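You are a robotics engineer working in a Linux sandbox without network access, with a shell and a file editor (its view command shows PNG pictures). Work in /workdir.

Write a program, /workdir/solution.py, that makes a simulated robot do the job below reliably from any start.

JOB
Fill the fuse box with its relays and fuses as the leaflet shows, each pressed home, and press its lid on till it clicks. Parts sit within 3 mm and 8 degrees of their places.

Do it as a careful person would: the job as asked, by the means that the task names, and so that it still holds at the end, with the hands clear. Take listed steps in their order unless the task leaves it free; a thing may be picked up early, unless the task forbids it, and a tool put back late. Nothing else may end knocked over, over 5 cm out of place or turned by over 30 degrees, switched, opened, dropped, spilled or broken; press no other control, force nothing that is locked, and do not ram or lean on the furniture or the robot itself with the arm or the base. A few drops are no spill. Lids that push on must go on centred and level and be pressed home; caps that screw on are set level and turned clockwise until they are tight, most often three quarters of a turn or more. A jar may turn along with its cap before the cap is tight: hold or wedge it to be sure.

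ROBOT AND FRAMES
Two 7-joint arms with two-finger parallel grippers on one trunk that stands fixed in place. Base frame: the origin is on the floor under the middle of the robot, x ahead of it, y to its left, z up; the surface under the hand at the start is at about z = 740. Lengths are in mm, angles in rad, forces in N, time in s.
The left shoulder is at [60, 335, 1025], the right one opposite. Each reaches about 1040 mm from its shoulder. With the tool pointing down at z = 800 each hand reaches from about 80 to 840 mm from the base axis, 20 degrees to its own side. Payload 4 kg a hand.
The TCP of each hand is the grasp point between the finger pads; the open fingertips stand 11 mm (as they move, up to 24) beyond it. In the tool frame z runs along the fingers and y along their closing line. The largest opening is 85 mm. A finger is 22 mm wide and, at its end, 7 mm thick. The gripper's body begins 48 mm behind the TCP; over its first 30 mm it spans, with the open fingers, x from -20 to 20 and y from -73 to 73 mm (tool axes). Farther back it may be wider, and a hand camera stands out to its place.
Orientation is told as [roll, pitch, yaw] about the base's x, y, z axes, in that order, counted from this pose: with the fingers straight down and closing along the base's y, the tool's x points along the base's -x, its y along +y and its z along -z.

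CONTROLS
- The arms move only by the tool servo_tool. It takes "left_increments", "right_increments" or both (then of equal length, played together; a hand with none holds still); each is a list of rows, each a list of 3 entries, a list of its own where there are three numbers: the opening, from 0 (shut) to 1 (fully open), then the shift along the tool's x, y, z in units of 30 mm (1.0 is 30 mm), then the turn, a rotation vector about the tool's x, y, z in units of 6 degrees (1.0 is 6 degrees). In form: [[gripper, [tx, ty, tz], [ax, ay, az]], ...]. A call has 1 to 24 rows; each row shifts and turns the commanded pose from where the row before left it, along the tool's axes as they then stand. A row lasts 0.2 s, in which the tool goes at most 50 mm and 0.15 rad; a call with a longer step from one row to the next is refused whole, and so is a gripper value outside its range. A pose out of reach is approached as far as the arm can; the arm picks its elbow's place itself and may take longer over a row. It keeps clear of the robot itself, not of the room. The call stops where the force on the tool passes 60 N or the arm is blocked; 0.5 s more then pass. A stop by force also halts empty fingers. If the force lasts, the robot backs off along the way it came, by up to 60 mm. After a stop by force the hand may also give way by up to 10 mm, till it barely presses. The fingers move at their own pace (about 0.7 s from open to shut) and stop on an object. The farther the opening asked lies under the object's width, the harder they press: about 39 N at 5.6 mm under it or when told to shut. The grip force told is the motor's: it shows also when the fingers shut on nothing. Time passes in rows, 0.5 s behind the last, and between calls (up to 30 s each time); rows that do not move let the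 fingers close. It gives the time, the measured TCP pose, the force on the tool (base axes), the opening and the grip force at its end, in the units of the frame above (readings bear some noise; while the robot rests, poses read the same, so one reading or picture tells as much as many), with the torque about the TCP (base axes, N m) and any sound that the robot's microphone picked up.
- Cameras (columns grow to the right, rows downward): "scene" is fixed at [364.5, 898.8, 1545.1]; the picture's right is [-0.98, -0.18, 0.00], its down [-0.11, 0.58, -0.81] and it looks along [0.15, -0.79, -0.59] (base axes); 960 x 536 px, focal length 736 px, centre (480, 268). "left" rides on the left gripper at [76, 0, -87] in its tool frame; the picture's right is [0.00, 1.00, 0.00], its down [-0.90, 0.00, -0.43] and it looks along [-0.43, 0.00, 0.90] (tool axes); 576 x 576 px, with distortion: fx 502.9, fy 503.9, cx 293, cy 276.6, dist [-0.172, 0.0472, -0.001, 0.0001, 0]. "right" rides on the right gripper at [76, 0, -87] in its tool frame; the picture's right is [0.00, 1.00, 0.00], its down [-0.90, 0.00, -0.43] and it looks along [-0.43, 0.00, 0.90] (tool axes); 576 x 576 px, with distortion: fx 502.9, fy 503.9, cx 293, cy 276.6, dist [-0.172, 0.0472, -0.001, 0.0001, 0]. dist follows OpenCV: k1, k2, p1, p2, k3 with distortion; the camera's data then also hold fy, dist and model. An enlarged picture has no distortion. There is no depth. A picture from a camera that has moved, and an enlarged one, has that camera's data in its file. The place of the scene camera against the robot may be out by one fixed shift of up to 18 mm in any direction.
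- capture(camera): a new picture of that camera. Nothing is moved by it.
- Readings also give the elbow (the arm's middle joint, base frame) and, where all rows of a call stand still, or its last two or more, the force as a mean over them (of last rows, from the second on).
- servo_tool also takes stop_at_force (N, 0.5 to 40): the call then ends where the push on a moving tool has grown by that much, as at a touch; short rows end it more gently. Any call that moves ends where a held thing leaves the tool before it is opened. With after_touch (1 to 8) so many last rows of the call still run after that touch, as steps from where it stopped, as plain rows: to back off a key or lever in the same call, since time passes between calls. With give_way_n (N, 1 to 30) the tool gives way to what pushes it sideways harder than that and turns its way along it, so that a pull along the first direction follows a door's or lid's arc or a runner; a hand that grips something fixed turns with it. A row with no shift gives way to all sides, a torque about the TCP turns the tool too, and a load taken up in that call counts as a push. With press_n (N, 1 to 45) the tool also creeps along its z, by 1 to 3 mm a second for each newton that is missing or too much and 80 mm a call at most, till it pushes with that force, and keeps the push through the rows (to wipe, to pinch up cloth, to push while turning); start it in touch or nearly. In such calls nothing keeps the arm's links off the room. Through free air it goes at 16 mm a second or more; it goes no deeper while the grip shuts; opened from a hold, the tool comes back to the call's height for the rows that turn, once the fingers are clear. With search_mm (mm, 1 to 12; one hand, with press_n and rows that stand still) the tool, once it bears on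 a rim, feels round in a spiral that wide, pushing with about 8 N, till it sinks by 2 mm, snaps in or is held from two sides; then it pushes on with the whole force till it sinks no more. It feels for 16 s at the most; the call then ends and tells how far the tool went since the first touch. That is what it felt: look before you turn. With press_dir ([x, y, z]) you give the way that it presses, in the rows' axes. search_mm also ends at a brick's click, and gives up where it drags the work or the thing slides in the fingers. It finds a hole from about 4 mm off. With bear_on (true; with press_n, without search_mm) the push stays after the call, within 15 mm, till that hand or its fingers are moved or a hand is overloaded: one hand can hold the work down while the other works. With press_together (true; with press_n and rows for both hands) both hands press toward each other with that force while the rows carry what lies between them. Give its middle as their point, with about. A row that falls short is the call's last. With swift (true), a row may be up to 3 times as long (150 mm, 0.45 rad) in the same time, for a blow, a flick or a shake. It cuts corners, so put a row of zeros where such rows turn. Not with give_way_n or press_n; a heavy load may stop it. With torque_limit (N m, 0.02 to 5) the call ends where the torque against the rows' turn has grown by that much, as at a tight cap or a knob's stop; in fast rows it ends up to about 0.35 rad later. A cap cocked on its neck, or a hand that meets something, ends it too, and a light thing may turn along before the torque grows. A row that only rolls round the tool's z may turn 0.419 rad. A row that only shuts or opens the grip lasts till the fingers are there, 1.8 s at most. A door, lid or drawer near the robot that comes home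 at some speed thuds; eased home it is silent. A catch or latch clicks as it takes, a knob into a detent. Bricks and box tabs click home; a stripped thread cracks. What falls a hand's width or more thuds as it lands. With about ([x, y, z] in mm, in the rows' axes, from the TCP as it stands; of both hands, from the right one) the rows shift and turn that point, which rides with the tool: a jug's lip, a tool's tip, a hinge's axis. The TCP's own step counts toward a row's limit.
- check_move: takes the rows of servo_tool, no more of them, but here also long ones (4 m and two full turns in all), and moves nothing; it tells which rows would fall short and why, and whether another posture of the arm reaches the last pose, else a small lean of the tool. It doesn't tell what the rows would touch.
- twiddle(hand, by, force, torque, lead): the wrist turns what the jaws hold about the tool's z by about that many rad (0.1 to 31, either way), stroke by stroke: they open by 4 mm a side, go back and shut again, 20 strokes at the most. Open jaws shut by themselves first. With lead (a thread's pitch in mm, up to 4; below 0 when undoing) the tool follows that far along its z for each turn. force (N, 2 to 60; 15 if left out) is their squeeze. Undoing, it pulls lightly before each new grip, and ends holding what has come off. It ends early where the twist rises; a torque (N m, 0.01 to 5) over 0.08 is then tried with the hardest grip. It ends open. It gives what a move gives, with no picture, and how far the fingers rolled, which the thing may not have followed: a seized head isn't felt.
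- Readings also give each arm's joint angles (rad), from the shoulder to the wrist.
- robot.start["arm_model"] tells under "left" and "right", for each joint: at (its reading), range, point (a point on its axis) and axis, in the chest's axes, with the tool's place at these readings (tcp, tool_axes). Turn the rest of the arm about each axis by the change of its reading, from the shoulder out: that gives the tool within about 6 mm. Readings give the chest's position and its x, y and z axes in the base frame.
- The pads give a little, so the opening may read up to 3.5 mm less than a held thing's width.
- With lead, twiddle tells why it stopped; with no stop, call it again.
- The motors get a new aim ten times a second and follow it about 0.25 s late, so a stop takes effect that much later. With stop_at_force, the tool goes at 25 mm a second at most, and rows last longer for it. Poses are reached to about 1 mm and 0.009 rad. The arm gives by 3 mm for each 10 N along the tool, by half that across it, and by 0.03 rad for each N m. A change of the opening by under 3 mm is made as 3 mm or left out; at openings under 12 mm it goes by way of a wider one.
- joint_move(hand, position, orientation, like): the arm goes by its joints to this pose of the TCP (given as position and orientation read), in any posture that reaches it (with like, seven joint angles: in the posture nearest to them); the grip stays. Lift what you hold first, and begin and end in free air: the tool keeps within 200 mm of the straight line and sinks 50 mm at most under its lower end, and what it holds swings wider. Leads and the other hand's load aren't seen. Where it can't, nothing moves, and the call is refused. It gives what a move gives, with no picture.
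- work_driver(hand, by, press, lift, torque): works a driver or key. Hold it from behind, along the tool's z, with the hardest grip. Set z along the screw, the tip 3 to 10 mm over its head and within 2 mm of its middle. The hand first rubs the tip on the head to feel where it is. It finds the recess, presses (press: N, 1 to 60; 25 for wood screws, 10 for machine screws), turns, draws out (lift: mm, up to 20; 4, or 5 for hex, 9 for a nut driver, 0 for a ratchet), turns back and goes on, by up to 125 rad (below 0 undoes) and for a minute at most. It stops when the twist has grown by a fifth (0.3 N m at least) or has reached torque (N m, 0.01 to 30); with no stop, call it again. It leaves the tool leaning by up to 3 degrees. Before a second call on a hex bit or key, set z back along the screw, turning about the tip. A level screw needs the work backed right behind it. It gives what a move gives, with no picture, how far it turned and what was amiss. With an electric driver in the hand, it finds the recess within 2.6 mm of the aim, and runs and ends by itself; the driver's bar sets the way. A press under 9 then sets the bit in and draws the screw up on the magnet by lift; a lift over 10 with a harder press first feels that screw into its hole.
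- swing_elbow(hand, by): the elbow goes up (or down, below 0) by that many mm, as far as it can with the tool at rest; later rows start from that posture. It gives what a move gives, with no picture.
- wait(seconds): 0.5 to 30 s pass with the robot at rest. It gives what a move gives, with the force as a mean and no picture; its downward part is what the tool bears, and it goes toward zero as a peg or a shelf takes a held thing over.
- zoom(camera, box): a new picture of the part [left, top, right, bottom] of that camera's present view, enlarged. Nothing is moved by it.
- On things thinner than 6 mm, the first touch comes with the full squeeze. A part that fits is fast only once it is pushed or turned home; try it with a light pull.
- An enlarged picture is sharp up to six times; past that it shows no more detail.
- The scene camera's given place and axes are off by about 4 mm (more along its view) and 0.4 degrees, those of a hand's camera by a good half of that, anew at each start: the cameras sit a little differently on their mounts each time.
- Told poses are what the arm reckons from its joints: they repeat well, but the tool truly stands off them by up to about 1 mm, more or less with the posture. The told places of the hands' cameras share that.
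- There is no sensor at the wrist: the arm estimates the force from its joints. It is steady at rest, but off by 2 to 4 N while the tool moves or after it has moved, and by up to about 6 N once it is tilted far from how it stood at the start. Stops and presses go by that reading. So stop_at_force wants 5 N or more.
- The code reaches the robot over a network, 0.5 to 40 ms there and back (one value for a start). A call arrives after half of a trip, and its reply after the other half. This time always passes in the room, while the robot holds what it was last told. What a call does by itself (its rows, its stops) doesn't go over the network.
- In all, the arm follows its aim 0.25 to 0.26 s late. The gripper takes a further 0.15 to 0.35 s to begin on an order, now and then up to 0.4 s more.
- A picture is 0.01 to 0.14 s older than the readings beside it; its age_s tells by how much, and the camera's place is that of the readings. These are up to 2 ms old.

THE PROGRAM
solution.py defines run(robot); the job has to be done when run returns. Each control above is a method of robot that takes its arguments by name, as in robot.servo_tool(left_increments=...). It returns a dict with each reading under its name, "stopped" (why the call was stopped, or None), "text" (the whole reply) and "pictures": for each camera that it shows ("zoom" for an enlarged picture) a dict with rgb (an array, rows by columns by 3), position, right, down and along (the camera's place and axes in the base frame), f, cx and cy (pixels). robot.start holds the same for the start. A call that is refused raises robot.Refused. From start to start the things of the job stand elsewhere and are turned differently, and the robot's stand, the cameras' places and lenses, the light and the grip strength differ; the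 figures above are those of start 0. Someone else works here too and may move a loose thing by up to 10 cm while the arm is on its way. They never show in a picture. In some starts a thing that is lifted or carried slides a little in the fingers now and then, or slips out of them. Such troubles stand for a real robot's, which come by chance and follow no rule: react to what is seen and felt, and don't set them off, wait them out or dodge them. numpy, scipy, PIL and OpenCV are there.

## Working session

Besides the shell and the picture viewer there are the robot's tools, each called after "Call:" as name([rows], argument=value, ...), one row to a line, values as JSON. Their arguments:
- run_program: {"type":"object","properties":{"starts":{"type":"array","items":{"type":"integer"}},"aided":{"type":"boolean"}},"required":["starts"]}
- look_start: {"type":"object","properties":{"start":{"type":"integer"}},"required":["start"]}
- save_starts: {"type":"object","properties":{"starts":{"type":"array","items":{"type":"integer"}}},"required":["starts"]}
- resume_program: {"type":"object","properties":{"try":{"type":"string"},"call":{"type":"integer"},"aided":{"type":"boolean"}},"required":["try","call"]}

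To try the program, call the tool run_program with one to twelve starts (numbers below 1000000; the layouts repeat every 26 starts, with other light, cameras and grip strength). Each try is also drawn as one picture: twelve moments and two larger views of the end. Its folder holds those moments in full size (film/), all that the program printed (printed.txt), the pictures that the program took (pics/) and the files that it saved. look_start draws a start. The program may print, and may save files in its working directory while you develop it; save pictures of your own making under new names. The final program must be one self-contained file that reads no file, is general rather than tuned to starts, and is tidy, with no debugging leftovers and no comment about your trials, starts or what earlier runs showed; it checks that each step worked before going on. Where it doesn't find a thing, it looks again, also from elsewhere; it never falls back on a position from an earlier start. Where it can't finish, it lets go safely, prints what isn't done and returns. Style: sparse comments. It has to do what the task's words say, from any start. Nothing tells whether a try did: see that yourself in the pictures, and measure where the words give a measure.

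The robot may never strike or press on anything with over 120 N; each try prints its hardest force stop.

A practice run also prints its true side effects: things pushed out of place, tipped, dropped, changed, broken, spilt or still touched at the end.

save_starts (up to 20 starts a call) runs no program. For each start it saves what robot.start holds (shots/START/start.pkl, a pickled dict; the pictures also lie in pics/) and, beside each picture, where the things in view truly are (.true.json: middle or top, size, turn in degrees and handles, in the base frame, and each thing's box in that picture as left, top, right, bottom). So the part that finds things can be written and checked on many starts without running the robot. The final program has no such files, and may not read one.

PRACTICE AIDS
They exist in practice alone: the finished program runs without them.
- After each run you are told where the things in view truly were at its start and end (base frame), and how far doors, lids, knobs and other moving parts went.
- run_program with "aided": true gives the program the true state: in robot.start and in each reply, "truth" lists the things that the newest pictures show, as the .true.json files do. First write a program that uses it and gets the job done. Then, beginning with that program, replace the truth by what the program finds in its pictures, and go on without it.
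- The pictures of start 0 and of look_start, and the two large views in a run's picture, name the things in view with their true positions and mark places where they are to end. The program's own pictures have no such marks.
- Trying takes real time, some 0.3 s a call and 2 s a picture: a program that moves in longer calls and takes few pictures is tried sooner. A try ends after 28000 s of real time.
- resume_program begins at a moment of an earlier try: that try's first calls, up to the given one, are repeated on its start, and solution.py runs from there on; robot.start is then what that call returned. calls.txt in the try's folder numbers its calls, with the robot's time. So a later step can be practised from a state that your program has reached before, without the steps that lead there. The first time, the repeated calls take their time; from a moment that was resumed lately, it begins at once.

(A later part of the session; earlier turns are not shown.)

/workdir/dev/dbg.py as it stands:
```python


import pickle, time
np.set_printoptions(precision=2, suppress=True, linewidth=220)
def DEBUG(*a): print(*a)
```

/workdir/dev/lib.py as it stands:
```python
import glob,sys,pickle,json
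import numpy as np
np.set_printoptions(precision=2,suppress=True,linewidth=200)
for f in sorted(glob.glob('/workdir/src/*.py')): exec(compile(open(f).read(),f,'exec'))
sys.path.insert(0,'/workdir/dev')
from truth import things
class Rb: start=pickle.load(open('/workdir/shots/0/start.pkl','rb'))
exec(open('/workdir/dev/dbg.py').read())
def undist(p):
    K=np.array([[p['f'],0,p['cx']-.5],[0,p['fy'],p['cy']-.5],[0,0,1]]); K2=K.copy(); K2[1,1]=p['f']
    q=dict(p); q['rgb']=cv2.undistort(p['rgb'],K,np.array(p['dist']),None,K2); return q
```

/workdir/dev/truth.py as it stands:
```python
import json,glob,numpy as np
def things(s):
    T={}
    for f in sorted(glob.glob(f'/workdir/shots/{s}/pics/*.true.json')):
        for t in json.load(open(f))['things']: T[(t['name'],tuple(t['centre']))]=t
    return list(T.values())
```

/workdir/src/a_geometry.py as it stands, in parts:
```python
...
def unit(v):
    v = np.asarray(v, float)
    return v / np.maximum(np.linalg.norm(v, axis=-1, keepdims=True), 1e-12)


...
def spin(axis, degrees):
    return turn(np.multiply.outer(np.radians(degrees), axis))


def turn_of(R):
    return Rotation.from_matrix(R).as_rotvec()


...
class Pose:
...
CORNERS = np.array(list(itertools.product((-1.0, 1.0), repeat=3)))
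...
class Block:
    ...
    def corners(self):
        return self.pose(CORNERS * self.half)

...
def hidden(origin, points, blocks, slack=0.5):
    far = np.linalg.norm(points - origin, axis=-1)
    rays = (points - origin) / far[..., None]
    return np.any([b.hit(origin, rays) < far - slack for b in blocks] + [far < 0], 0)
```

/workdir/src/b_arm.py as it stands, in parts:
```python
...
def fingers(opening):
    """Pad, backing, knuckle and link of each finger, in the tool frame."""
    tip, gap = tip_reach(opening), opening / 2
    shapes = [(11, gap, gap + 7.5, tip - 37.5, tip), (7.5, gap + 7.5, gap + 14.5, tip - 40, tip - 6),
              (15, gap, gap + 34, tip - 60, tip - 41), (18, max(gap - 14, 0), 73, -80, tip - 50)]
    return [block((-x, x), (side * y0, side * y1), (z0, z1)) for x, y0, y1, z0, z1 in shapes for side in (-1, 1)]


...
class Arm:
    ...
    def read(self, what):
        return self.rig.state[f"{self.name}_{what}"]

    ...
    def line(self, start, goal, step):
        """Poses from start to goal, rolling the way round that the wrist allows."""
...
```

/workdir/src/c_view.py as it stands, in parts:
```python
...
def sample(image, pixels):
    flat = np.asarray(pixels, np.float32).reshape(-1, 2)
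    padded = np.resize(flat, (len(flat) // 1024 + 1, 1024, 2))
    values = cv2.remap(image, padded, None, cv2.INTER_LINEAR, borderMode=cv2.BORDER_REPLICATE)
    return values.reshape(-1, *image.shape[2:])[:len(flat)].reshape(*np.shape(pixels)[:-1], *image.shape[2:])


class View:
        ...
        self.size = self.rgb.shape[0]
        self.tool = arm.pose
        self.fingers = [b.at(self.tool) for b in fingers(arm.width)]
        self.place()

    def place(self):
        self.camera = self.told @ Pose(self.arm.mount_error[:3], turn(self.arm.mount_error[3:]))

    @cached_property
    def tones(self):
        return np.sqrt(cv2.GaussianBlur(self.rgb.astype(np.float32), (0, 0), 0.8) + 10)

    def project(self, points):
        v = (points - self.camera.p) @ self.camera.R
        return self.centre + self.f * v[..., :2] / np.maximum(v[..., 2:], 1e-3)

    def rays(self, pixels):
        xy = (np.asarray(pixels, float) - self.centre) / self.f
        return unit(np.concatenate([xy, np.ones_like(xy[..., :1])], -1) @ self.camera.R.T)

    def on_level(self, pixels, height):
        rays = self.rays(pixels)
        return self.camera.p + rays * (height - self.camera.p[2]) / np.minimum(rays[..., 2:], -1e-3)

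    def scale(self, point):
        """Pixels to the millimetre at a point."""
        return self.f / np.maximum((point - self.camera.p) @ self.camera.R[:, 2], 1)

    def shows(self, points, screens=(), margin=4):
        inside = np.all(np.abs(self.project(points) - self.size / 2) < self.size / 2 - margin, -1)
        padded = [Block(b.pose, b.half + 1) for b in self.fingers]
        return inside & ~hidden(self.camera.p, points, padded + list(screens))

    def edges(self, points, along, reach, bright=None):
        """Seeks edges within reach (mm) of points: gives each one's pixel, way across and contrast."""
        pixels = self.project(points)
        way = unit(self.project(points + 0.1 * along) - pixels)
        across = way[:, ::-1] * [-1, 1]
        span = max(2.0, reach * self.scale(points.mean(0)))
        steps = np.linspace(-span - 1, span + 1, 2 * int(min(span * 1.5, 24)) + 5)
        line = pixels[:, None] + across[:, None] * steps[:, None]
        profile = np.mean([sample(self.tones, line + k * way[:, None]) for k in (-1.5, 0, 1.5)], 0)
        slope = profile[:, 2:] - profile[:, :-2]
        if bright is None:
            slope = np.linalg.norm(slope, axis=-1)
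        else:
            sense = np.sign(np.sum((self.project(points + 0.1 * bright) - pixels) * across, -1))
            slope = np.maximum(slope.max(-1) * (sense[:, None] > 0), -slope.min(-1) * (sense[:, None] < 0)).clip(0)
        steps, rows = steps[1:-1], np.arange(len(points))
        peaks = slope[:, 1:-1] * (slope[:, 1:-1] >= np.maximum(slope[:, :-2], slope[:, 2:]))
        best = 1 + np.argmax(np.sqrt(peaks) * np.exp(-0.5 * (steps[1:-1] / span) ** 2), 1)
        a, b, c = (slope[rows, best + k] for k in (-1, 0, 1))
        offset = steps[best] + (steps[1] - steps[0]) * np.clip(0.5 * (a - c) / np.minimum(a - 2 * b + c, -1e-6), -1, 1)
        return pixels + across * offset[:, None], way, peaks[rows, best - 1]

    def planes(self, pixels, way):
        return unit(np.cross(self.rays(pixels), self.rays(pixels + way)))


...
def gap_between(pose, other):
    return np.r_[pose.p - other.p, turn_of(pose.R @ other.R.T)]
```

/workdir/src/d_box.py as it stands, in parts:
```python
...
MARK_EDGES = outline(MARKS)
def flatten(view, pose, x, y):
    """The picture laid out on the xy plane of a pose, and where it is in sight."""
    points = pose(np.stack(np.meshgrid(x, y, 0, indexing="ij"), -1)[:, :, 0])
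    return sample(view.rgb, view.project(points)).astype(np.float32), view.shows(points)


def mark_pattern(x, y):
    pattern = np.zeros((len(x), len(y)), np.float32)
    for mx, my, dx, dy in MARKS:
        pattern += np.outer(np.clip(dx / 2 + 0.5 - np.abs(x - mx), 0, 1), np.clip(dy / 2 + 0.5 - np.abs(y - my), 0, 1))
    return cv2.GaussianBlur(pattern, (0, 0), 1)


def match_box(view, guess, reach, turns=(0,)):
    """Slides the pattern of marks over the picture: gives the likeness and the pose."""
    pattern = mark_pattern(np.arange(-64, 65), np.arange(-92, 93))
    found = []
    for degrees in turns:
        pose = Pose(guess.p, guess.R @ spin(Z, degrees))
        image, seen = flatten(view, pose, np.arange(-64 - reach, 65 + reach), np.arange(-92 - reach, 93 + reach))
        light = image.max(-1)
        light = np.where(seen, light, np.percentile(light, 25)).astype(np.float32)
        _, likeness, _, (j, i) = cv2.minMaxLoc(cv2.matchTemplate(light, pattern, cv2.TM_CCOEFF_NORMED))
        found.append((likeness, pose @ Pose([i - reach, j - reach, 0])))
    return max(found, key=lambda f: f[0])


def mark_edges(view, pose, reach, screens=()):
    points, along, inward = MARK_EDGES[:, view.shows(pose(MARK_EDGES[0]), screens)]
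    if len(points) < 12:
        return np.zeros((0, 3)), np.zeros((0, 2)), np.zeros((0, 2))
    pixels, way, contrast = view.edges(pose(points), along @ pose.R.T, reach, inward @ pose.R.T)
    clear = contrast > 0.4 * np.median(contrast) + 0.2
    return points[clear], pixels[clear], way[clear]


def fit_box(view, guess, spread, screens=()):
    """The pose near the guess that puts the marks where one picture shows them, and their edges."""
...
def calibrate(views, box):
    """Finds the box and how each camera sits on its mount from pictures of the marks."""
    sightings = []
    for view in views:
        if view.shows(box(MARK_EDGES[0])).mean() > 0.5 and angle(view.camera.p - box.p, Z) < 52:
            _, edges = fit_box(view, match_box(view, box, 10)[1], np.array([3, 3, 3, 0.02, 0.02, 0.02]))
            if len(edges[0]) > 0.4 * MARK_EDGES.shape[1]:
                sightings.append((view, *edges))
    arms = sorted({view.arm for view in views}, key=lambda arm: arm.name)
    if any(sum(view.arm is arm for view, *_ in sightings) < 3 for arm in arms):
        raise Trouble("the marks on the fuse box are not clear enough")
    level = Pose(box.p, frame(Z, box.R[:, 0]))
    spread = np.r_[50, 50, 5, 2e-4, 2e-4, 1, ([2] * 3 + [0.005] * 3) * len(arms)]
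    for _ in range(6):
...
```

```bash
cd /workdir; cat >> dev/lib.py <<'E'
class FakeArm(Arm):
    def __init__(s,name): s.name=name; s.side=1 if name=='left' else -1; s.shoulder=np.array([60.,335*s.side,1025]); s.mount_error=np.zeros(6)
    pose=None; width=85
def mkview(l,arms):
    a=arms[l['arm']]; a.pose=Pose(*l['tool']); a.width=l['width']; R=l['told'][1]
    v=View(dict(rgb=l['rgb'],position=l['told'][0],along=R[:,2],right=R[:,0],f=l['f'],cx=l['centre'][0]+.5,cy=l['centre'][1]+.5),a); v.tag=l['tag']
    return v
def load(d):
    arms={n:FakeArm(n) for n in('left','right')}
    return [mkview(l,arms) for l in pickle.load(open(f'/workdir/runs/{d}/log.pkl','rb'))],arms
def sheet(ims,out,cols,size=None):
    ims=[cv2.resize(i,(size,size),interpolation=cv2.INTER_AREA) if size else i for i in ims]
    while len(ims)%cols: ims.append(ims[0]*0)
    cv2.imwrite('/workdir/view/'+out,np.vstack([np.hstack(ims[i:i+cols]) for i in range(0,len(ims),cols)])[...,::-1])
E
cat > /tmp/t.py <<'E'
exec(open('/workdir/dev/lib.py').read())
for d in ('016_start21','016_start8'):
    V,arms=load(d)
    _,box=match_box(V[0],Pose([620,-150,784]),200,(0,))
    for k,v in enumerate(V):
        if v.shows(box(MARK_EDGES[0])).mean()>.5:
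            l,g=match_box(v,box,10)
            p,e=fit_box(v,g,np.array([3,3,3,.02,.02,.02])); m=np.sum(v.planes(e[1],e[2])*(p(e[0])-v.camera.p),-1)
            print(k,v.arm.name,round(v.f),v.centre,round(l,2),g.p,p.p,turn_of(p.R)*1e3,len(m),m.std().round(2))
V,arms=load('016_start21')
sheet([v.rgb for v in V],'a.png',5,384)
E
python /tmp/t.py
```

```text
0 right 445 [293. 274.] 0.56 [657. -86. 784.] [652.5  -87.06 790.25] [ -1.47 -31.97  -0.9 ] 176 0.16
2 right 445 [293. 274.] 0.43 [650. -88. 784.] [650.59 -87.87 785.29] [ 2.37 55.13 -0.81] 194 0.14
3 right 445 [293. 274.] 0.49 [649. -91. 784.] [648.76 -91.6  782.72] [-0.16 23.46 -0.42] 168 0.18
4 right 445 [293. 274.] 0.53 [655. -86. 784.] [651.33 -87.62 790.6 ] [  0.41 -19.3    0.09] 235 0.2
5 right 445 [293. 274.] 0.5 [652. -86. 784.] [650.78 -87.52 790.33] [ 2.12 -7.56 -0.17] 305 0.17
6 right 445 [293. 274.] 0.38 [647. -88. 784.] [647.78 -88.97 788.96] [ 3.32 12.37  0.59] 226 0.15
7 right 445 [293. 274.] 0.58 [647. -92. 784.] [648.9  -90.79 788.81] [ 2.33 13.96 -0.33] 290 0.18
8 right 445 [293. 274.] 0.47 [647. -88. 784.] [647.5  -89.26 788.72] [6.25 9.87 0.95] 280 0.16
9 right 445 [293. 274.] 0.42 [650. -87. 784.] [649.05 -88.43 790.05] [ 6.49 -3.83  1.18] 218 0.16
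10 right 445 [293. 274.] 0.44 [647. -85. 784.] [646.84 -84.79 782.67] [ 4.5  32.72  0.9 ] 165 0.17
13 left 445 [293. 274.] 0.6 [651. -91. 784.] [650.56 -91.03 784.25] [ 1.9  -1.1   4.13] 274 0.22
14 left 445 [293. 274.] 0.56 [647. -90. 784.] [646.22 -90.6  782.61] [-0.46  0.85  1.29] 266 0.2
15 left 445 [293. 274.] 0.61 [648. -88. 784.] [647.93 -87.6  784.08] [ 2.88 -3.64  3.33] 179 0.18
18 left 445 [293. 274.] 0.58 [652. -88. 784.] [652.04 -88.92 782.61] [0.93 4.38 2.76] 293 0.21
0 right 445 [293. 274.] 0.58 [651. -90. 784.] [649.79 -90.37 785.51] [-2.12 -6.01  1.05] 267 0.19
2 right 445 [293. 274.] 0.5 [651. -90. 784.] [650.37 -90.14 785.03] [-1.01  1.76  1.25] 310 0.11
3 right 445 [293. 274.] 0.55 [648. -93. 784.] [647.81 -92.53 784.53] [-1.66  4.1   1.2 ] 299 0.13
4 right 445 [293. 274.] 0.56 [651. -90. 784.] [649.56 -90.37 785.8 ] [-3.29 -4.66  0.62] 246 0.19
5 right 445 [293. 274.] 0.54 [650. -90. 784.] [649.85 -90.12 785.63] [-2.53  2.91  1.32] 309 0.14
6 right 445 [293. 274.] 0.42 [645. -91. 784.] [645.01 -91.03 784.1 ] [-2.98  5.09  1.53] 231 0.17
7 right 445 [293. 274.] 0.49 [645. -91. 784.] [645.36 -90.83 783.78] [ 0.51  9.74 -1.32] 247 0.16
8 right 445 [293. 274.] 0.5 [645. -90. 784.] [645.26 -89.72 784.28] [-0.35  9.28  0.16] 284 0.15
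9 right 445 [293. 274.] 0.45 [647. -89. 784.] [646.92 -89.13 785.42] [-1.1   4.52  1.06] 218 0.14
10 right 445 [293. 274.] 0.53 [647. -88. 784.] [647.22 -88.65 784.73] [-1.42  5.01  0.85] 310 0.12
13 left 445 [293. 274.] 0.59 [648. -86. 784.] [647.   -85.38 785.12] [2.56 1.32 5.07] 269 0.22
14 left 445 [293. 274.] 0.61 [651. -86. 784.] [651.39 -84.52 785.66] [5.79 3.73 4.71] 265 0.2
15 left 445 [293. 274.] 0.61 [654. -88. 784.] [654.29 -83.5  787.1 ] [8.19 4.88 7.7 ] 176 0.18
18 left 445 [293. 274.] 0.59 [646. -90. 784.] [646.11 -88.02 786.1 ] [-1.55  5.42  1.59] 293 0.2
```

View /workdir/view/a.png

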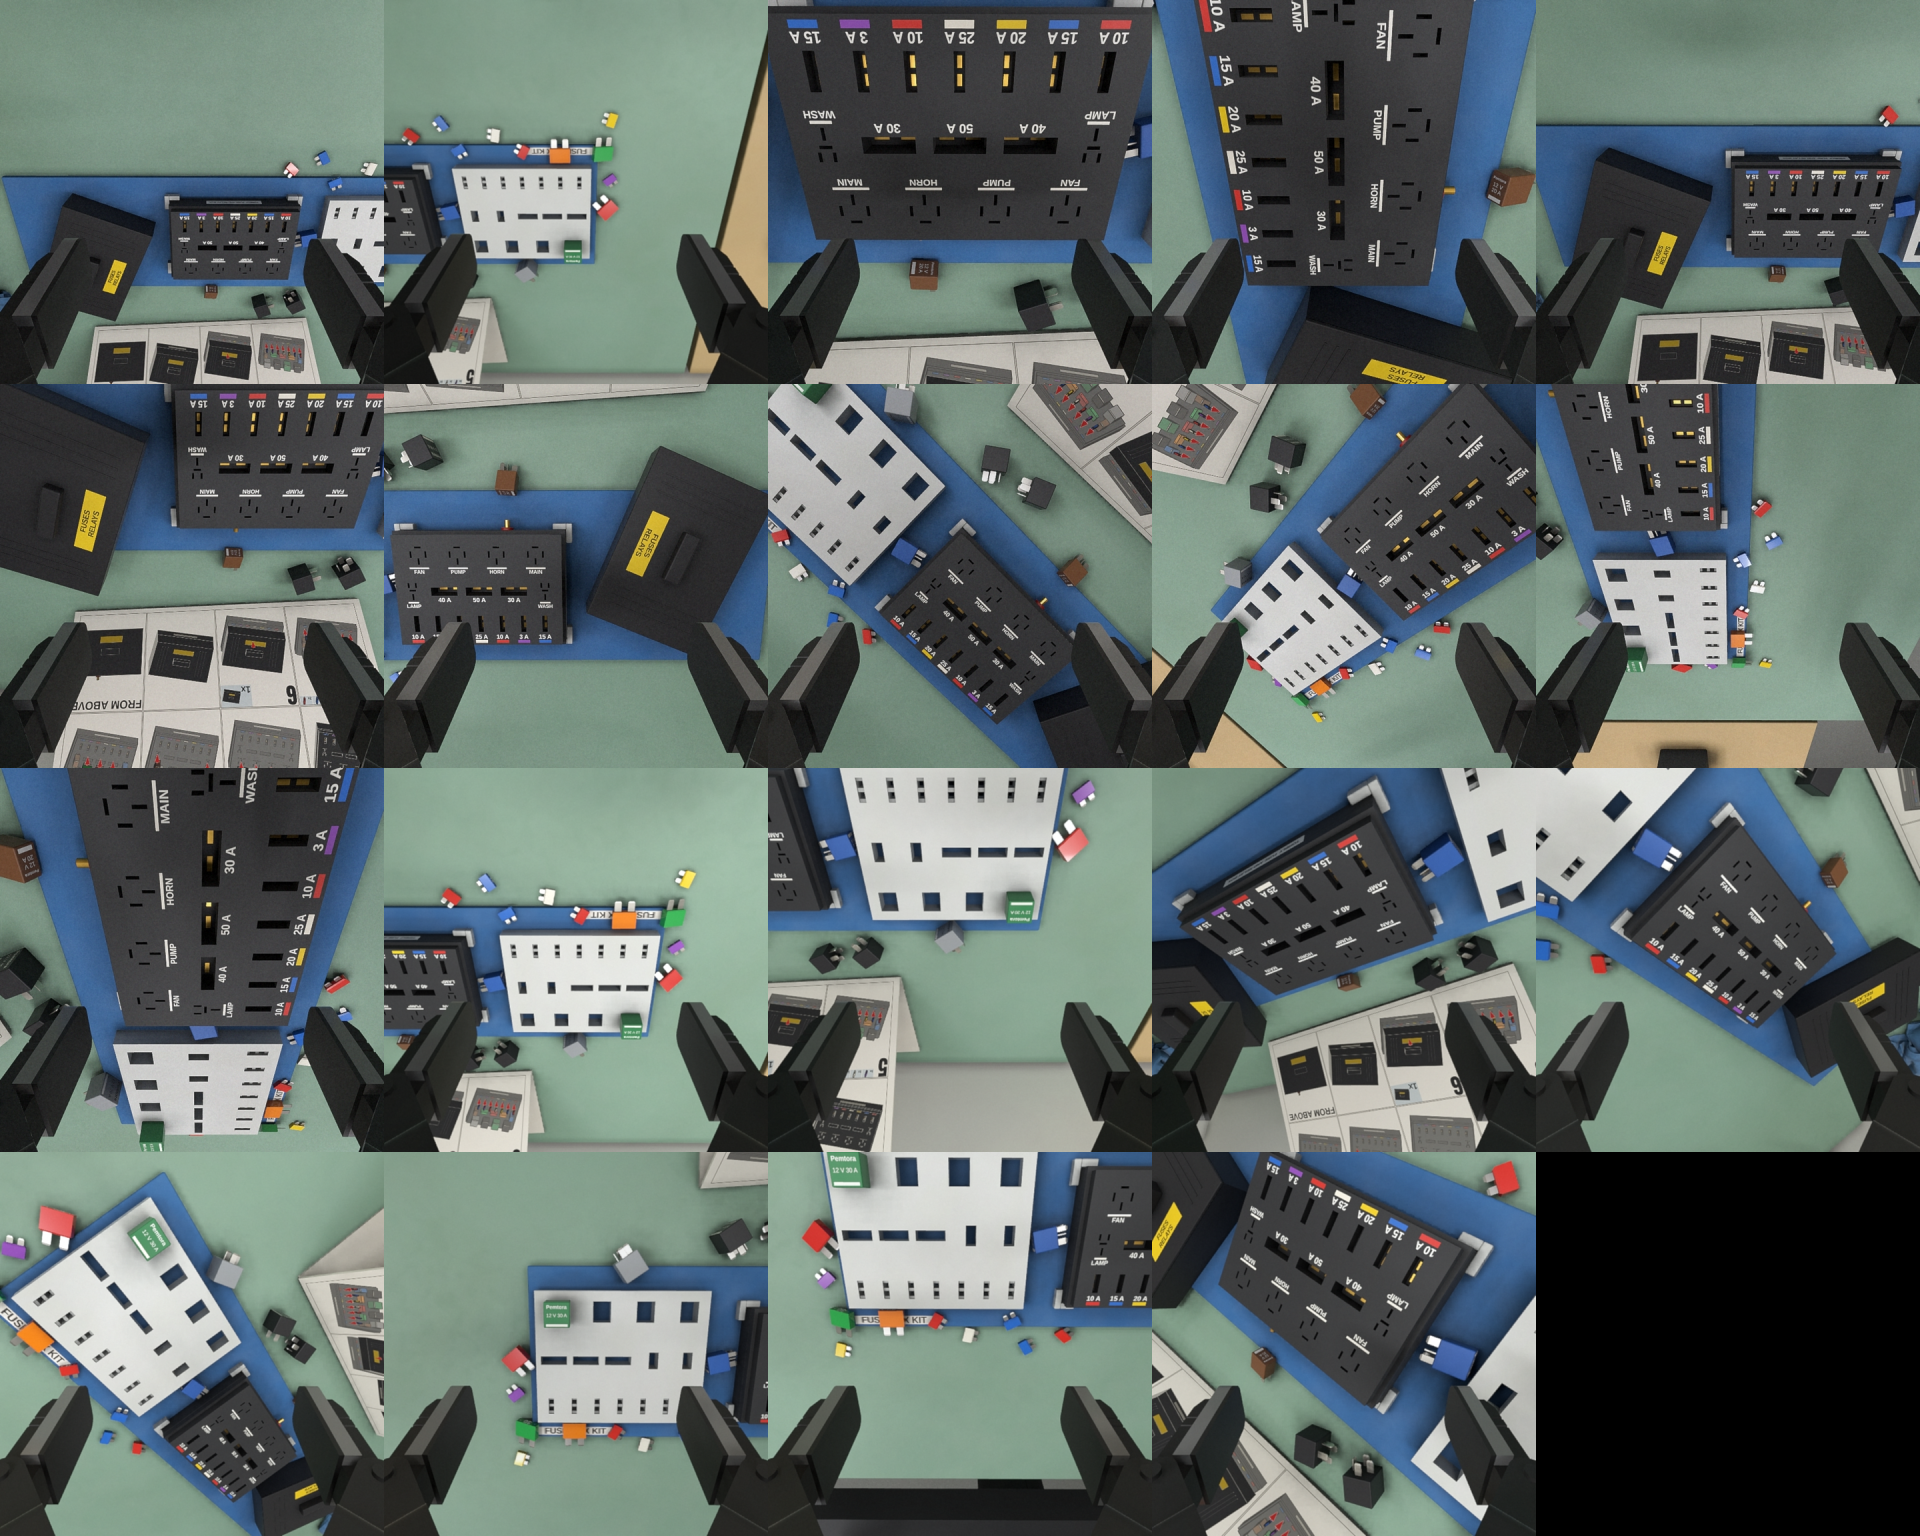

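```bash
cd /workdir; cat > /tmp/t.py <<'E'
exec(open('/workdir/dev/lib.py').read())
V,arms=load('016_start21')
_,box=match_box(V[0],Pose([620,-150,784]),200,(0,))
ims=[]
for k in (2,3):
    v=V[k]; l,g=match_box(v,box,10)
    p,e=fit_box(v,g,np.array([3,3,3,.02,.02,.02]))
    im=cv2.resize(v.rgb,None,fx=1.7,fy=1.7,interpolation=cv2.INTER_CUBIC)
    for u in v.project(p(MARK_EDGES[0])): cv2.circle(im,tuple(((u+.5)*1.7-.5).round().astype(int)),1,(0,255,0),-1)
    ims.append(im)
sheet(ims,'a.png',2)
E
python /tmp/t.py; python - <<'E'
import pickle
for s in (0,8,21):
    st=pickle.load(open(f'/workdir/shots/{s}/start.pkl','rb'))
    for c in ('left','right'): print(s,c,{k:v for k,v in st['pictures'][c].items() if k not in('rgb','position','right','down','along')})
E
```

```text
0 left {'f': 502.9, 'cx': 293.0, 'cy': 276.6, 'fy': 503.9, 'dist': array([-1.72e-01,  4.72e-02, -1.00e-03,  1.00e-04,  0.00e+00]), 'model': 'radial', 'age_s': 0.02}
0 right {'f': 502.9, 'cx': 293.0, 'cy': 276.6, 'fy': 503.9, 'dist': array([-1.72e-01,  4.72e-02, -1.00e-03,  1.00e-04,  0.00e+00]), 'model': 'radial', 'age_s': 0.036}
8 left {'f': 502.9, 'cx': 293.0, 'cy': 276.6, 'fy': 503.9, 'dist': array([-1.72e-01,  4.72e-02, -1.00e-03,  1.00e-04,  0.00e+00]), 'model': 'radial', 'age_s': 0.042}
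8 right {'f': 502.9, 'cx': 293.0, 'cy': 276.6, 'fy': 503.9, 'dist': array([-1.72e-01,  4.72e-02, -1.00e-03,  1.00e-04,  0.00e+00]), 'model': 'radial', 'age_s': 0.028}
21 left {'f': 502.9, 'cx': 293.0, 'cy': 276.6, 'fy': 503.9, 'dist': array([-1.72e-01,  4.72e-02, -1.00e-03,  1.00e-04,  0.00e+00]), 'model': 'radial', 'age_s': 0.048}
21 right {'f': 502.9, 'cx': 293.0, 'cy': 276.6, 'fy': 503.9, 'dist': array([-1.72e-01,  4.72e-02, -1.00e-03,  1.00e-04,  0.00e+00]), 'model': 'radial', 'age_s': 0.052}
```

View /workdir/view/a.png

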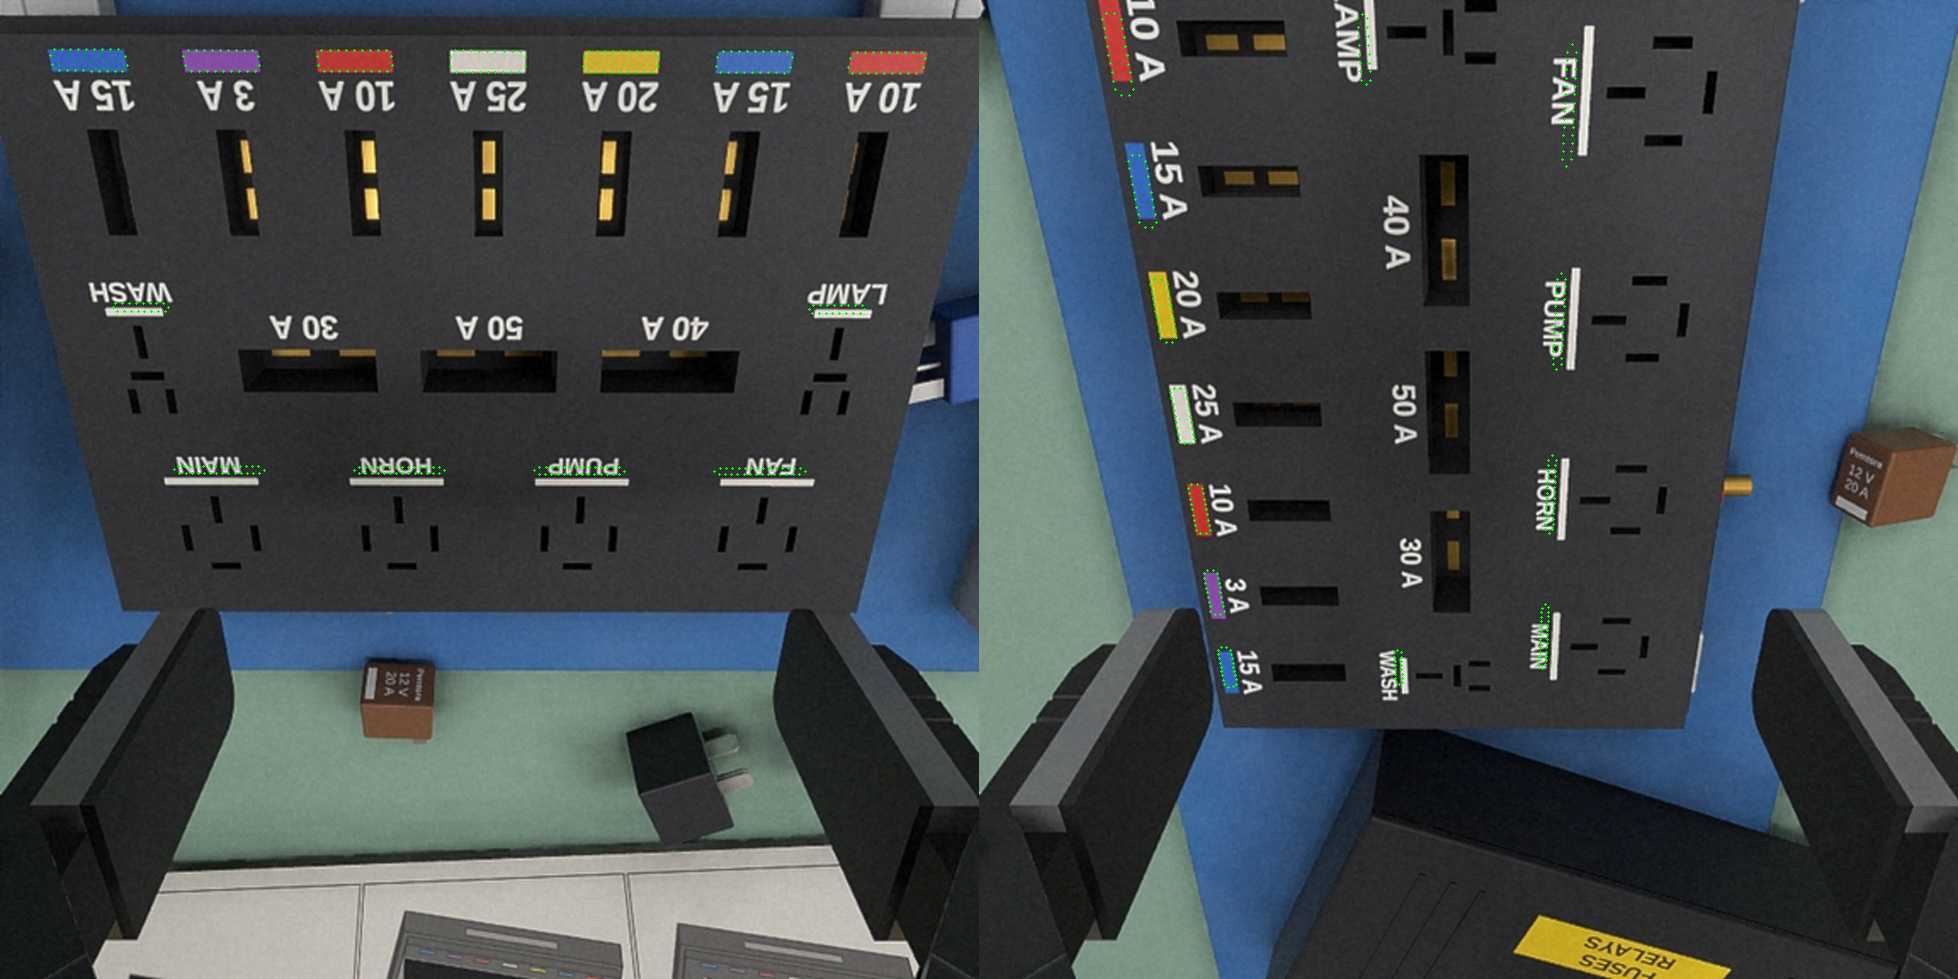

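```bash
cd /workdir; python - <<'E'
s=open('src/d_box.py').read()
old=s[s.index("def match_box"):s.index("def mark_edges")]
new='''def match_box(view, guess, reach, turns=(0,), depths=(0,)):
    """Slides the pattern of marks over the picture: gives the likeness and the pose."""
    pattern = mark_pattern(np.arange(-64, 65), np.arange(-92, 93))
    found = []
    for degrees, depth in itertools.product(turns, depths):
        pose = Pose(guess.p + depth * unit(guess.p - view.camera.p), guess.R @ spin(Z, degrees))
        image, seen = flatten(view, pose, np.arange(-64 - reach, 65 + reach), np.arange(-92 - reach, 93 + reach))
        light = image.max(-1)
        light = np.where(seen, light, np.percentile(light, 25)).astype(np.float32)
        light = cv2.morphologyEx(light, cv2.MORPH_OPEN, np.ones((1, 9)))
        _, likeness, _, (j, i) = cv2.minMaxLoc(cv2.matchTemplate(light, pattern, cv2.TM_CCOEFF_NORMED))
        found.append((likeness, pose @ Pose([i - reach, j - reach, 0])))
    return max(found, key=lambda f: f[0])


'''
s=s.replace(old,new).replace("match_box(view, box, 10)[1]","match_box(view, box, 14, (-0.7, 0, 0.7), range(-8, 9, 2))[1]")
s=s.replace('''    return sample(view.rgb, view.project(points)).astype(np.float32), view.shows(points)''','''    pixels = view.project(points)
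    return sample(view.rgb, pixels).astype(np.float32), sample(view.open, pixels) > 0''')
open('src/d_box.py','w').write(s)
s=open('src/c_view.py').read()
s=s.replace('''    def project(self, points):''','''    @cached_property
    def open(self):
        """The part of the picture that the hand's own fingers leave free."""
        mask = np.zeros((self.size, self.size), np.uint8)
        mask[3:-3, 3:-3] = 1
        return mask * (1 - self.cover([Block(b.pose, b.half + 1) for b in self.fingers]))

    def cover(self, blocks):
        mask = np.zeros((self.size, self.size), np.uint8)
        for b in blocks:
            pixels = np.clip(self.project(b.corners()), -3e4, 3e4)
            cv2.fillConvexPoly(mask, cv2.convexHull(np.round(pixels * 8).astype(np.int32)), 1, shift=3)
        return mask

    def project(self, points):''')
old=s[s.index("    def shows"):s.index("    def edges")]
s=s.replace(old,'''    def shows(self, points, screens=()):
        return (sample(self.open, self.project(points)) > 0) & ~hidden(self.camera.p, points, screens)

''')
open('src/c_view.py','w').write(s)
E
cat > /tmp/t.py <<'E'
exec(open('/workdir/dev/lib.py').read())
for d in (0,8,14,21):
    V,arms=load(f'016_start{d}'); t=time.time()
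    l,box=match_box(V[0],Pose([620,-150,784]),200,range(-12,13,3)); print(l)
    box=calibrate(V,box); print(time.time()-t)
    for k,v in enumerate(V):
        if v.shows(box(MARK_EDGES[0])).mean()>.5:
            p,e=fit_box(v,box,np.array([3,3,1e-3,1e-5,1e-5,.02])); m=np.sum(v.planes(e[1],e[2])*(p(e[0])-v.camera.p),-1)
            p2,e=fit_box(v,box,np.array([3,3,3,.02,.02,.02]))
            print(k,v.arm.name,gap_between(p,box)[[0,1,5]]*[1,1,1e3],len(m),m.std().round(2),gap_between(p2,box)*[1,1,1,1e3,1e3,1e3])
E
python /tmp/t.py
```

```text
0.7324684858322144
calibration [ 598.59 -189.41  783.53] [0.   0.   1.51] [('left', array([2.17, 0.16, 0.45, 1.79, 4.18, 0.21])), ('right', array([-0.59, -0.35, -0.05,  2.25,  0.07, -2.51]))] [('r', 272, 0.25), ('r', 310, 0.11), ('r', 295, 0.19), ('r', 273, 0.23), ('r', 204, 0.2), ('r', 242, 0.23), ('r', 254, 0.22), ('r', 255, 0.21), ('r', 216, 0.22), ('r', 310, 0.22), ('l', 304, 0.31), ('l', 300, 0.34), ('l', 310, 0.27)]
2.0834896564483643
0 right [-0.16 -0.19 -0.19] 267 0.2 [-0.57 -0.34  0.77 -0.17 -3.05 -0.18]
2 right [ 0.01 -0.1  -0.45] 310 0.1 [-0.03 -0.1   0.13 -0.47  0.44 -0.6 ]
3 right [ 0.17  0.05 -0.49] 295 0.12 [ 0.19  0.1   0.04 -2.1   2.93 -0.54]
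4 right [-0.2  -0.12  0.49] 232 0.17 [-0.57 -0.31  0.84 -1.02 -4.03 -0.17]
5 right [ 0.2   0.04 -0.73] 204 0.13 [ 0.11 -0.02  0.33 -2.56  3.23 -1.53]
6 right [ 0.07  0.08 -1.65] 223 0.17 [ 0.22 -0.19  0.62 -0.5   8.5  -0.41]
7 right [0.05 0.1  0.93] 237 0.18 [ 0.2   0.16  0.4   1.49  7.84 -0.65]
8 right [-0.04  0.39  0.08] 255 0.15 [-0.    0.27 -0.02  3.4   7.45 -0.44]
9 right [ 0.03  0.41 -1.21] 218 0.14 [ 0.01  0.3   0.16  2.56  3.26 -0.33]
10 right [ 0.23  0.09 -0.48] 310 0.12 [ 0.25 -0.03  0.12  1.95  2.71 -0.52]
13 left [-0.25  0.49  0.67] 290 0.19 [ 0.07  0.28 -0.44  2.29  0.68  2.11]
14 left [-0.14 -0.87  1.36] 305 0.18 [-0.12 -0.87 -0.18 -3.26  3.36  1.46]
15 left [0.92 1.44 1.56] 135 0.21 [ 0.85  0.95 -0.32  1.46 -1.17  0.8 ]
18 left [-0.05 -0.66  1.28] 310 0.17 [ 0.   -0.76 -0.18 -3.58  0.91  0.42]
0.7673421502113342
calibration [647.86 -90.47 782.9 ] [-0.04 -0.03  0.35] [('left', array([ -0.01,  -2.03,   3.23,  -8.04, -10.63,   3.14])), ('right', array([ 0.  , -3.04,  0.61, -0.36, -2.  , -0.03]))] [('r', 268, 0.34), ('r', 310, 0.19), ('r', 301, 0.44), ('r', 244, 0.32), ('r', 309, 0.2), ('r', 233, 0.25), ('r', 246, 0.35), ('r', 284, 0.26), ('r', 218, 0.38), ('r', 310, 0.29), ('l', 269, 0.52), ('l', 265, 0.87), ('l', 292, 0.75)]
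2.0248091220855713
0 right [-0.14 -0.55  1.74] 273 0.22 [-0.46 -0.64  0.84 -4.05 -5.82 -0.18]
2 right [ 0.17 -0.01  0.87] 310 0.13 [ 0.09 -0.01  0.28 -2.7   1.49  0.09]
3 right [-0.44  0.33  0.12] 301 0.13 [-0.4   0.36 -0.19 -2.04  5.57  0.04]
4 right [-0.18 -0.44  2.44] 232 0.2 [-0.61 -0.67  1.   -5.02 -4.28 -0.57]
5 right [ 0.17 -0.15  1.05] 310 0.15 [ 0.05 -0.25  0.41 -4.04  2.77 -0.11]
6 right [-0.17  0.19 -0.57] 229 0.2 [-0.04  0.11  0.33 -1.41  5.45  0.98]
7 right [ 0.31  0.34 -0.71] 247 0.19 [ 0.26  0.3  -0.36  2.27  9.74 -1.88]
8 right [-0.2  -0.2  -0.49] 287 0.16 [-0.2  -0.22 -0.31  1.27  8.35 -0.86]
9 right [-0.28 -0.61 -0.01] 218 0.15 [-0.41 -0.8   0.45 -0.85  2.88 -0.44]
10 right [-0.29 -0.36 -0.73] 309 0.15 [-0.26 -0.18 -0.45 -1.03  3.51 -0.68]
13 left [-0.16  1.5  -2.73] 261 0.22 [-0.3   1.59  0.31 -4.19 -2.21 -4.78]
14 left [ 0.35  2.91 -5.06] 263 0.23 [ 0.5   0.26  0.4  -5.56 12.28 -3.71]
15 left [ 0.76  5.01 -1.56] 168 0.22 [ 0.66  4.01 -0.9   6.99 10.48 -3.82]
18 left [ 0.55 -1.37  1.82] 181 0.18 [ 0.25 -0.54  1.56 -4.18 -4.26  1.67]
0.7593685984611511
calibration [ 599.33 -239.52  785.33] [ 0.01 -0.05  0.37] [('left', array([-0.51, -2.07, -7.53,  1.57, -3.72, -2.72])), ('right', array([-0.6 ,  1.46, -1.24,  6.32,  3.  ,  5.96]))] [('r', 158, 0.63), ('r', 264, 0.24), ('r', 282, 0.23), ('r', 204, 0.47), ('r', 180, 0.31), ('r', 191, 0.26), ('r', 200, 0.32), ('r', 233, 0.32), ('r', 191, 0.33), ('r', 300, 0.28), ('l', 299, 0.3), ('l', 295, 0.28), ('l', 309, 0.25)]
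2.024670124053955
0 right [-0.54 -0.08  0.97] 124 0.21 [ -1.39  -0.04   2.88  -3.66 -18.96  -3.09]
2 right [ 0.02 -0.34 -0.33] 264 0.2 [ 0.05 -0.37 -0.03  1.36  2.29  0.12]
3 right [-0.1   0.11  0.86] 268 0.21 [-0.08 -0.2  -0.43  3.52  2.4   0.39]
4 right [-0.2  -0.09 -0.46] 192 0.21 [ -1.07  -0.7    2.11  -0.72 -10.74  -0.81]
5 right [ 0.11 -0.43 -2.07] 179 0.24 [-0.36 -0.72  1.59 -1.94  2.68 -0.28]
6 right [-0.15  0.09  1.41] 174 0.21 [ 0.18 -0.07  0.92  1.44  1.18  1.87]
7 right [0.03 0.85 2.34] 205 0.22 [0.17 0.84 0.23 2.08 4.78 0.95]
8 right [0.22 0.29 0.29] 237 0.21 [ 0.29  0.11  0.06  0.68  4.7  -0.24]
9 right [-0.12  0.37  2.19] 189 0.24 [-0.48 -0.21  1.14  1.5  -3.47  0.83]
10 right [-0.21 -0.23  0.08] 282 0.2 [-0.23 -0.08 -0.52  0.79  1.68 -0.03]
13 left [ 0.17 -0.67 -0.67] 304 0.2 [ 0.03 -0.6   0.24 -0.39 -3.24 -0.34]
14 left [ 0.17  0.49 -1.17] 297 0.16 [ 0.21  0.52 -0.21 -0.86  5.99 -1.26]
15 left [-0.05  0.76 -0.88] 224 0.18 [ 0.31  2.15  1.03  2.38  3.43 -1.08]
18 left [-0.09  0.35 -1.35] 299 0.19 [ 0.07  0.14 -0.5   0.49  3.83 -1.25]
0.6637661457061768
calibration [650.08 -88.32 784.25] [ 0.01 -0.02  3.73] [('left', array([-0.11,  1.2 , -1.31, 10.27,  8.61, -4.93])), ('right', array([-0.86, -1.9 ,  4.39,  4.83,  0.12, -2.36]))] [('r', 186, 0.65), ('r', 310, 0.22), ('r', 296, 0.16), ('r', 243, 0.34), ('r', 302, 0.38), ('r', 233, 0.23), ('r', 293, 0.34), ('r', 281, 0.23), ('r', 216, 0.39), ('r', 303, 0.2), ('l', 278, 0.42), ('l', 273, 0.83), ('l', 295, 0.69)]
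2.1263670921325684
0 right [-0.21  0.36 -1.36] 114 0.17 [ -0.62   0.35   1.43  -1.78 -21.54  -1.85]
2 right [ 0.11 -0.42 -2.42] 310 0.12 [ 0.08 -0.42  0.13 -0.29  1.04 -2.47]
3 right [ 0.04 -0.11 -1.02] 290 0.15 [ 0.05 -0.24 -0.09  4.73  1.53 -1.17]
4 right [-0.11 -0.05 -0.34] 186 0.21 [-0.85 -0.4   1.65 -2.25 -8.13 -2.36]
5 right [ 0.39 -0.11 -1.66] 263 0.19 [ 0.11 -0.28  1.02  0.89 -1.61 -1.9 ]
6 right [ 0.2   0.07 -0.67] 232 0.17 [ 0.3  -0.07  0.39  3.26  2.35 -0.6 ]
7 right [0.29 0.33 0.02] 296 0.2 [ 0.37  0.27  0.07  5.84  4.84 -1.8 ]
8 right [ 0.14 -0.2  -1.55] 285 0.17 [ 0.17 -0.3   0.1   2.77  2.26 -2.16]
9 right [ 0.39 -0.12 -0.15] 193 0.2 [ 0.03 -0.46  1.23  0.29 -2.29 -0.95]
10 right [-0.16 -0.12 -1.27] 302 0.13 [-0.16 -0.1   0.   -1.07 -0.45 -1.26]
13 left [-0.14 -0.23  5.13] 199 0.19 [-0.    0.01 -0.3   8.09  6.39  9.87]
14 left [-0.51 -1.31  9.75] 236 0.2 [-0.61 -1.84 -0.61  1.87 -3.66  8.95]
15 left [-1.89 -0.07  8.28] 53 0.19 [-1.1   0.61  1.48  9.56  5.08  6.25]
18 left [-0.46  0.8  -1.33] 170 0.22 [-0.25  0.51 -1.27  0.32 15.41 -1.15]
```

```bash
cd /workdir; cat > /tmp/t.py <<'E'
exec(open('/workdir/dev/lib.py').read())
ims=[]
for d,h in ((0,'right'),(8,'left')):
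    V,arms=load(f'016_start{d}'); V=[v for v in V]
    l,box=match_box(V[0],Pose([620,-150,784]),200,(0,)); box=calibrate(V,box)
    W=[v for v in V if v.arm.name==h]
    m=np.mean([v.rgb for v in W],0)
    m=(255*(m/255)**.6).astype(np.uint8)
    for x0 in (0,376):
        im=cv2.resize(m[330:576,x0:x0+200],None,fx=4,fy=4,interpolation=cv2.INTER_CUBIC)
        v=W[1]
        for b in v.fingers[:4]:
            c=b.corners(); u=((v.project(c)-[x0,330]+.5)*4-.5)
            for i in range(8):
                for j in range(i):
                    if np.abs(CORNERS[i]-CORNERS[j]).sum()==2: cv2.line(im,tuple(u[i].round().astype(int)),tuple(u[j].round().astype(int)),(255,0,0),1)
        ims.append(im)
sheet(ims[:2],'a.png',2)
E
python /tmp/t.py >/dev/null
```

```text
(no output)
```

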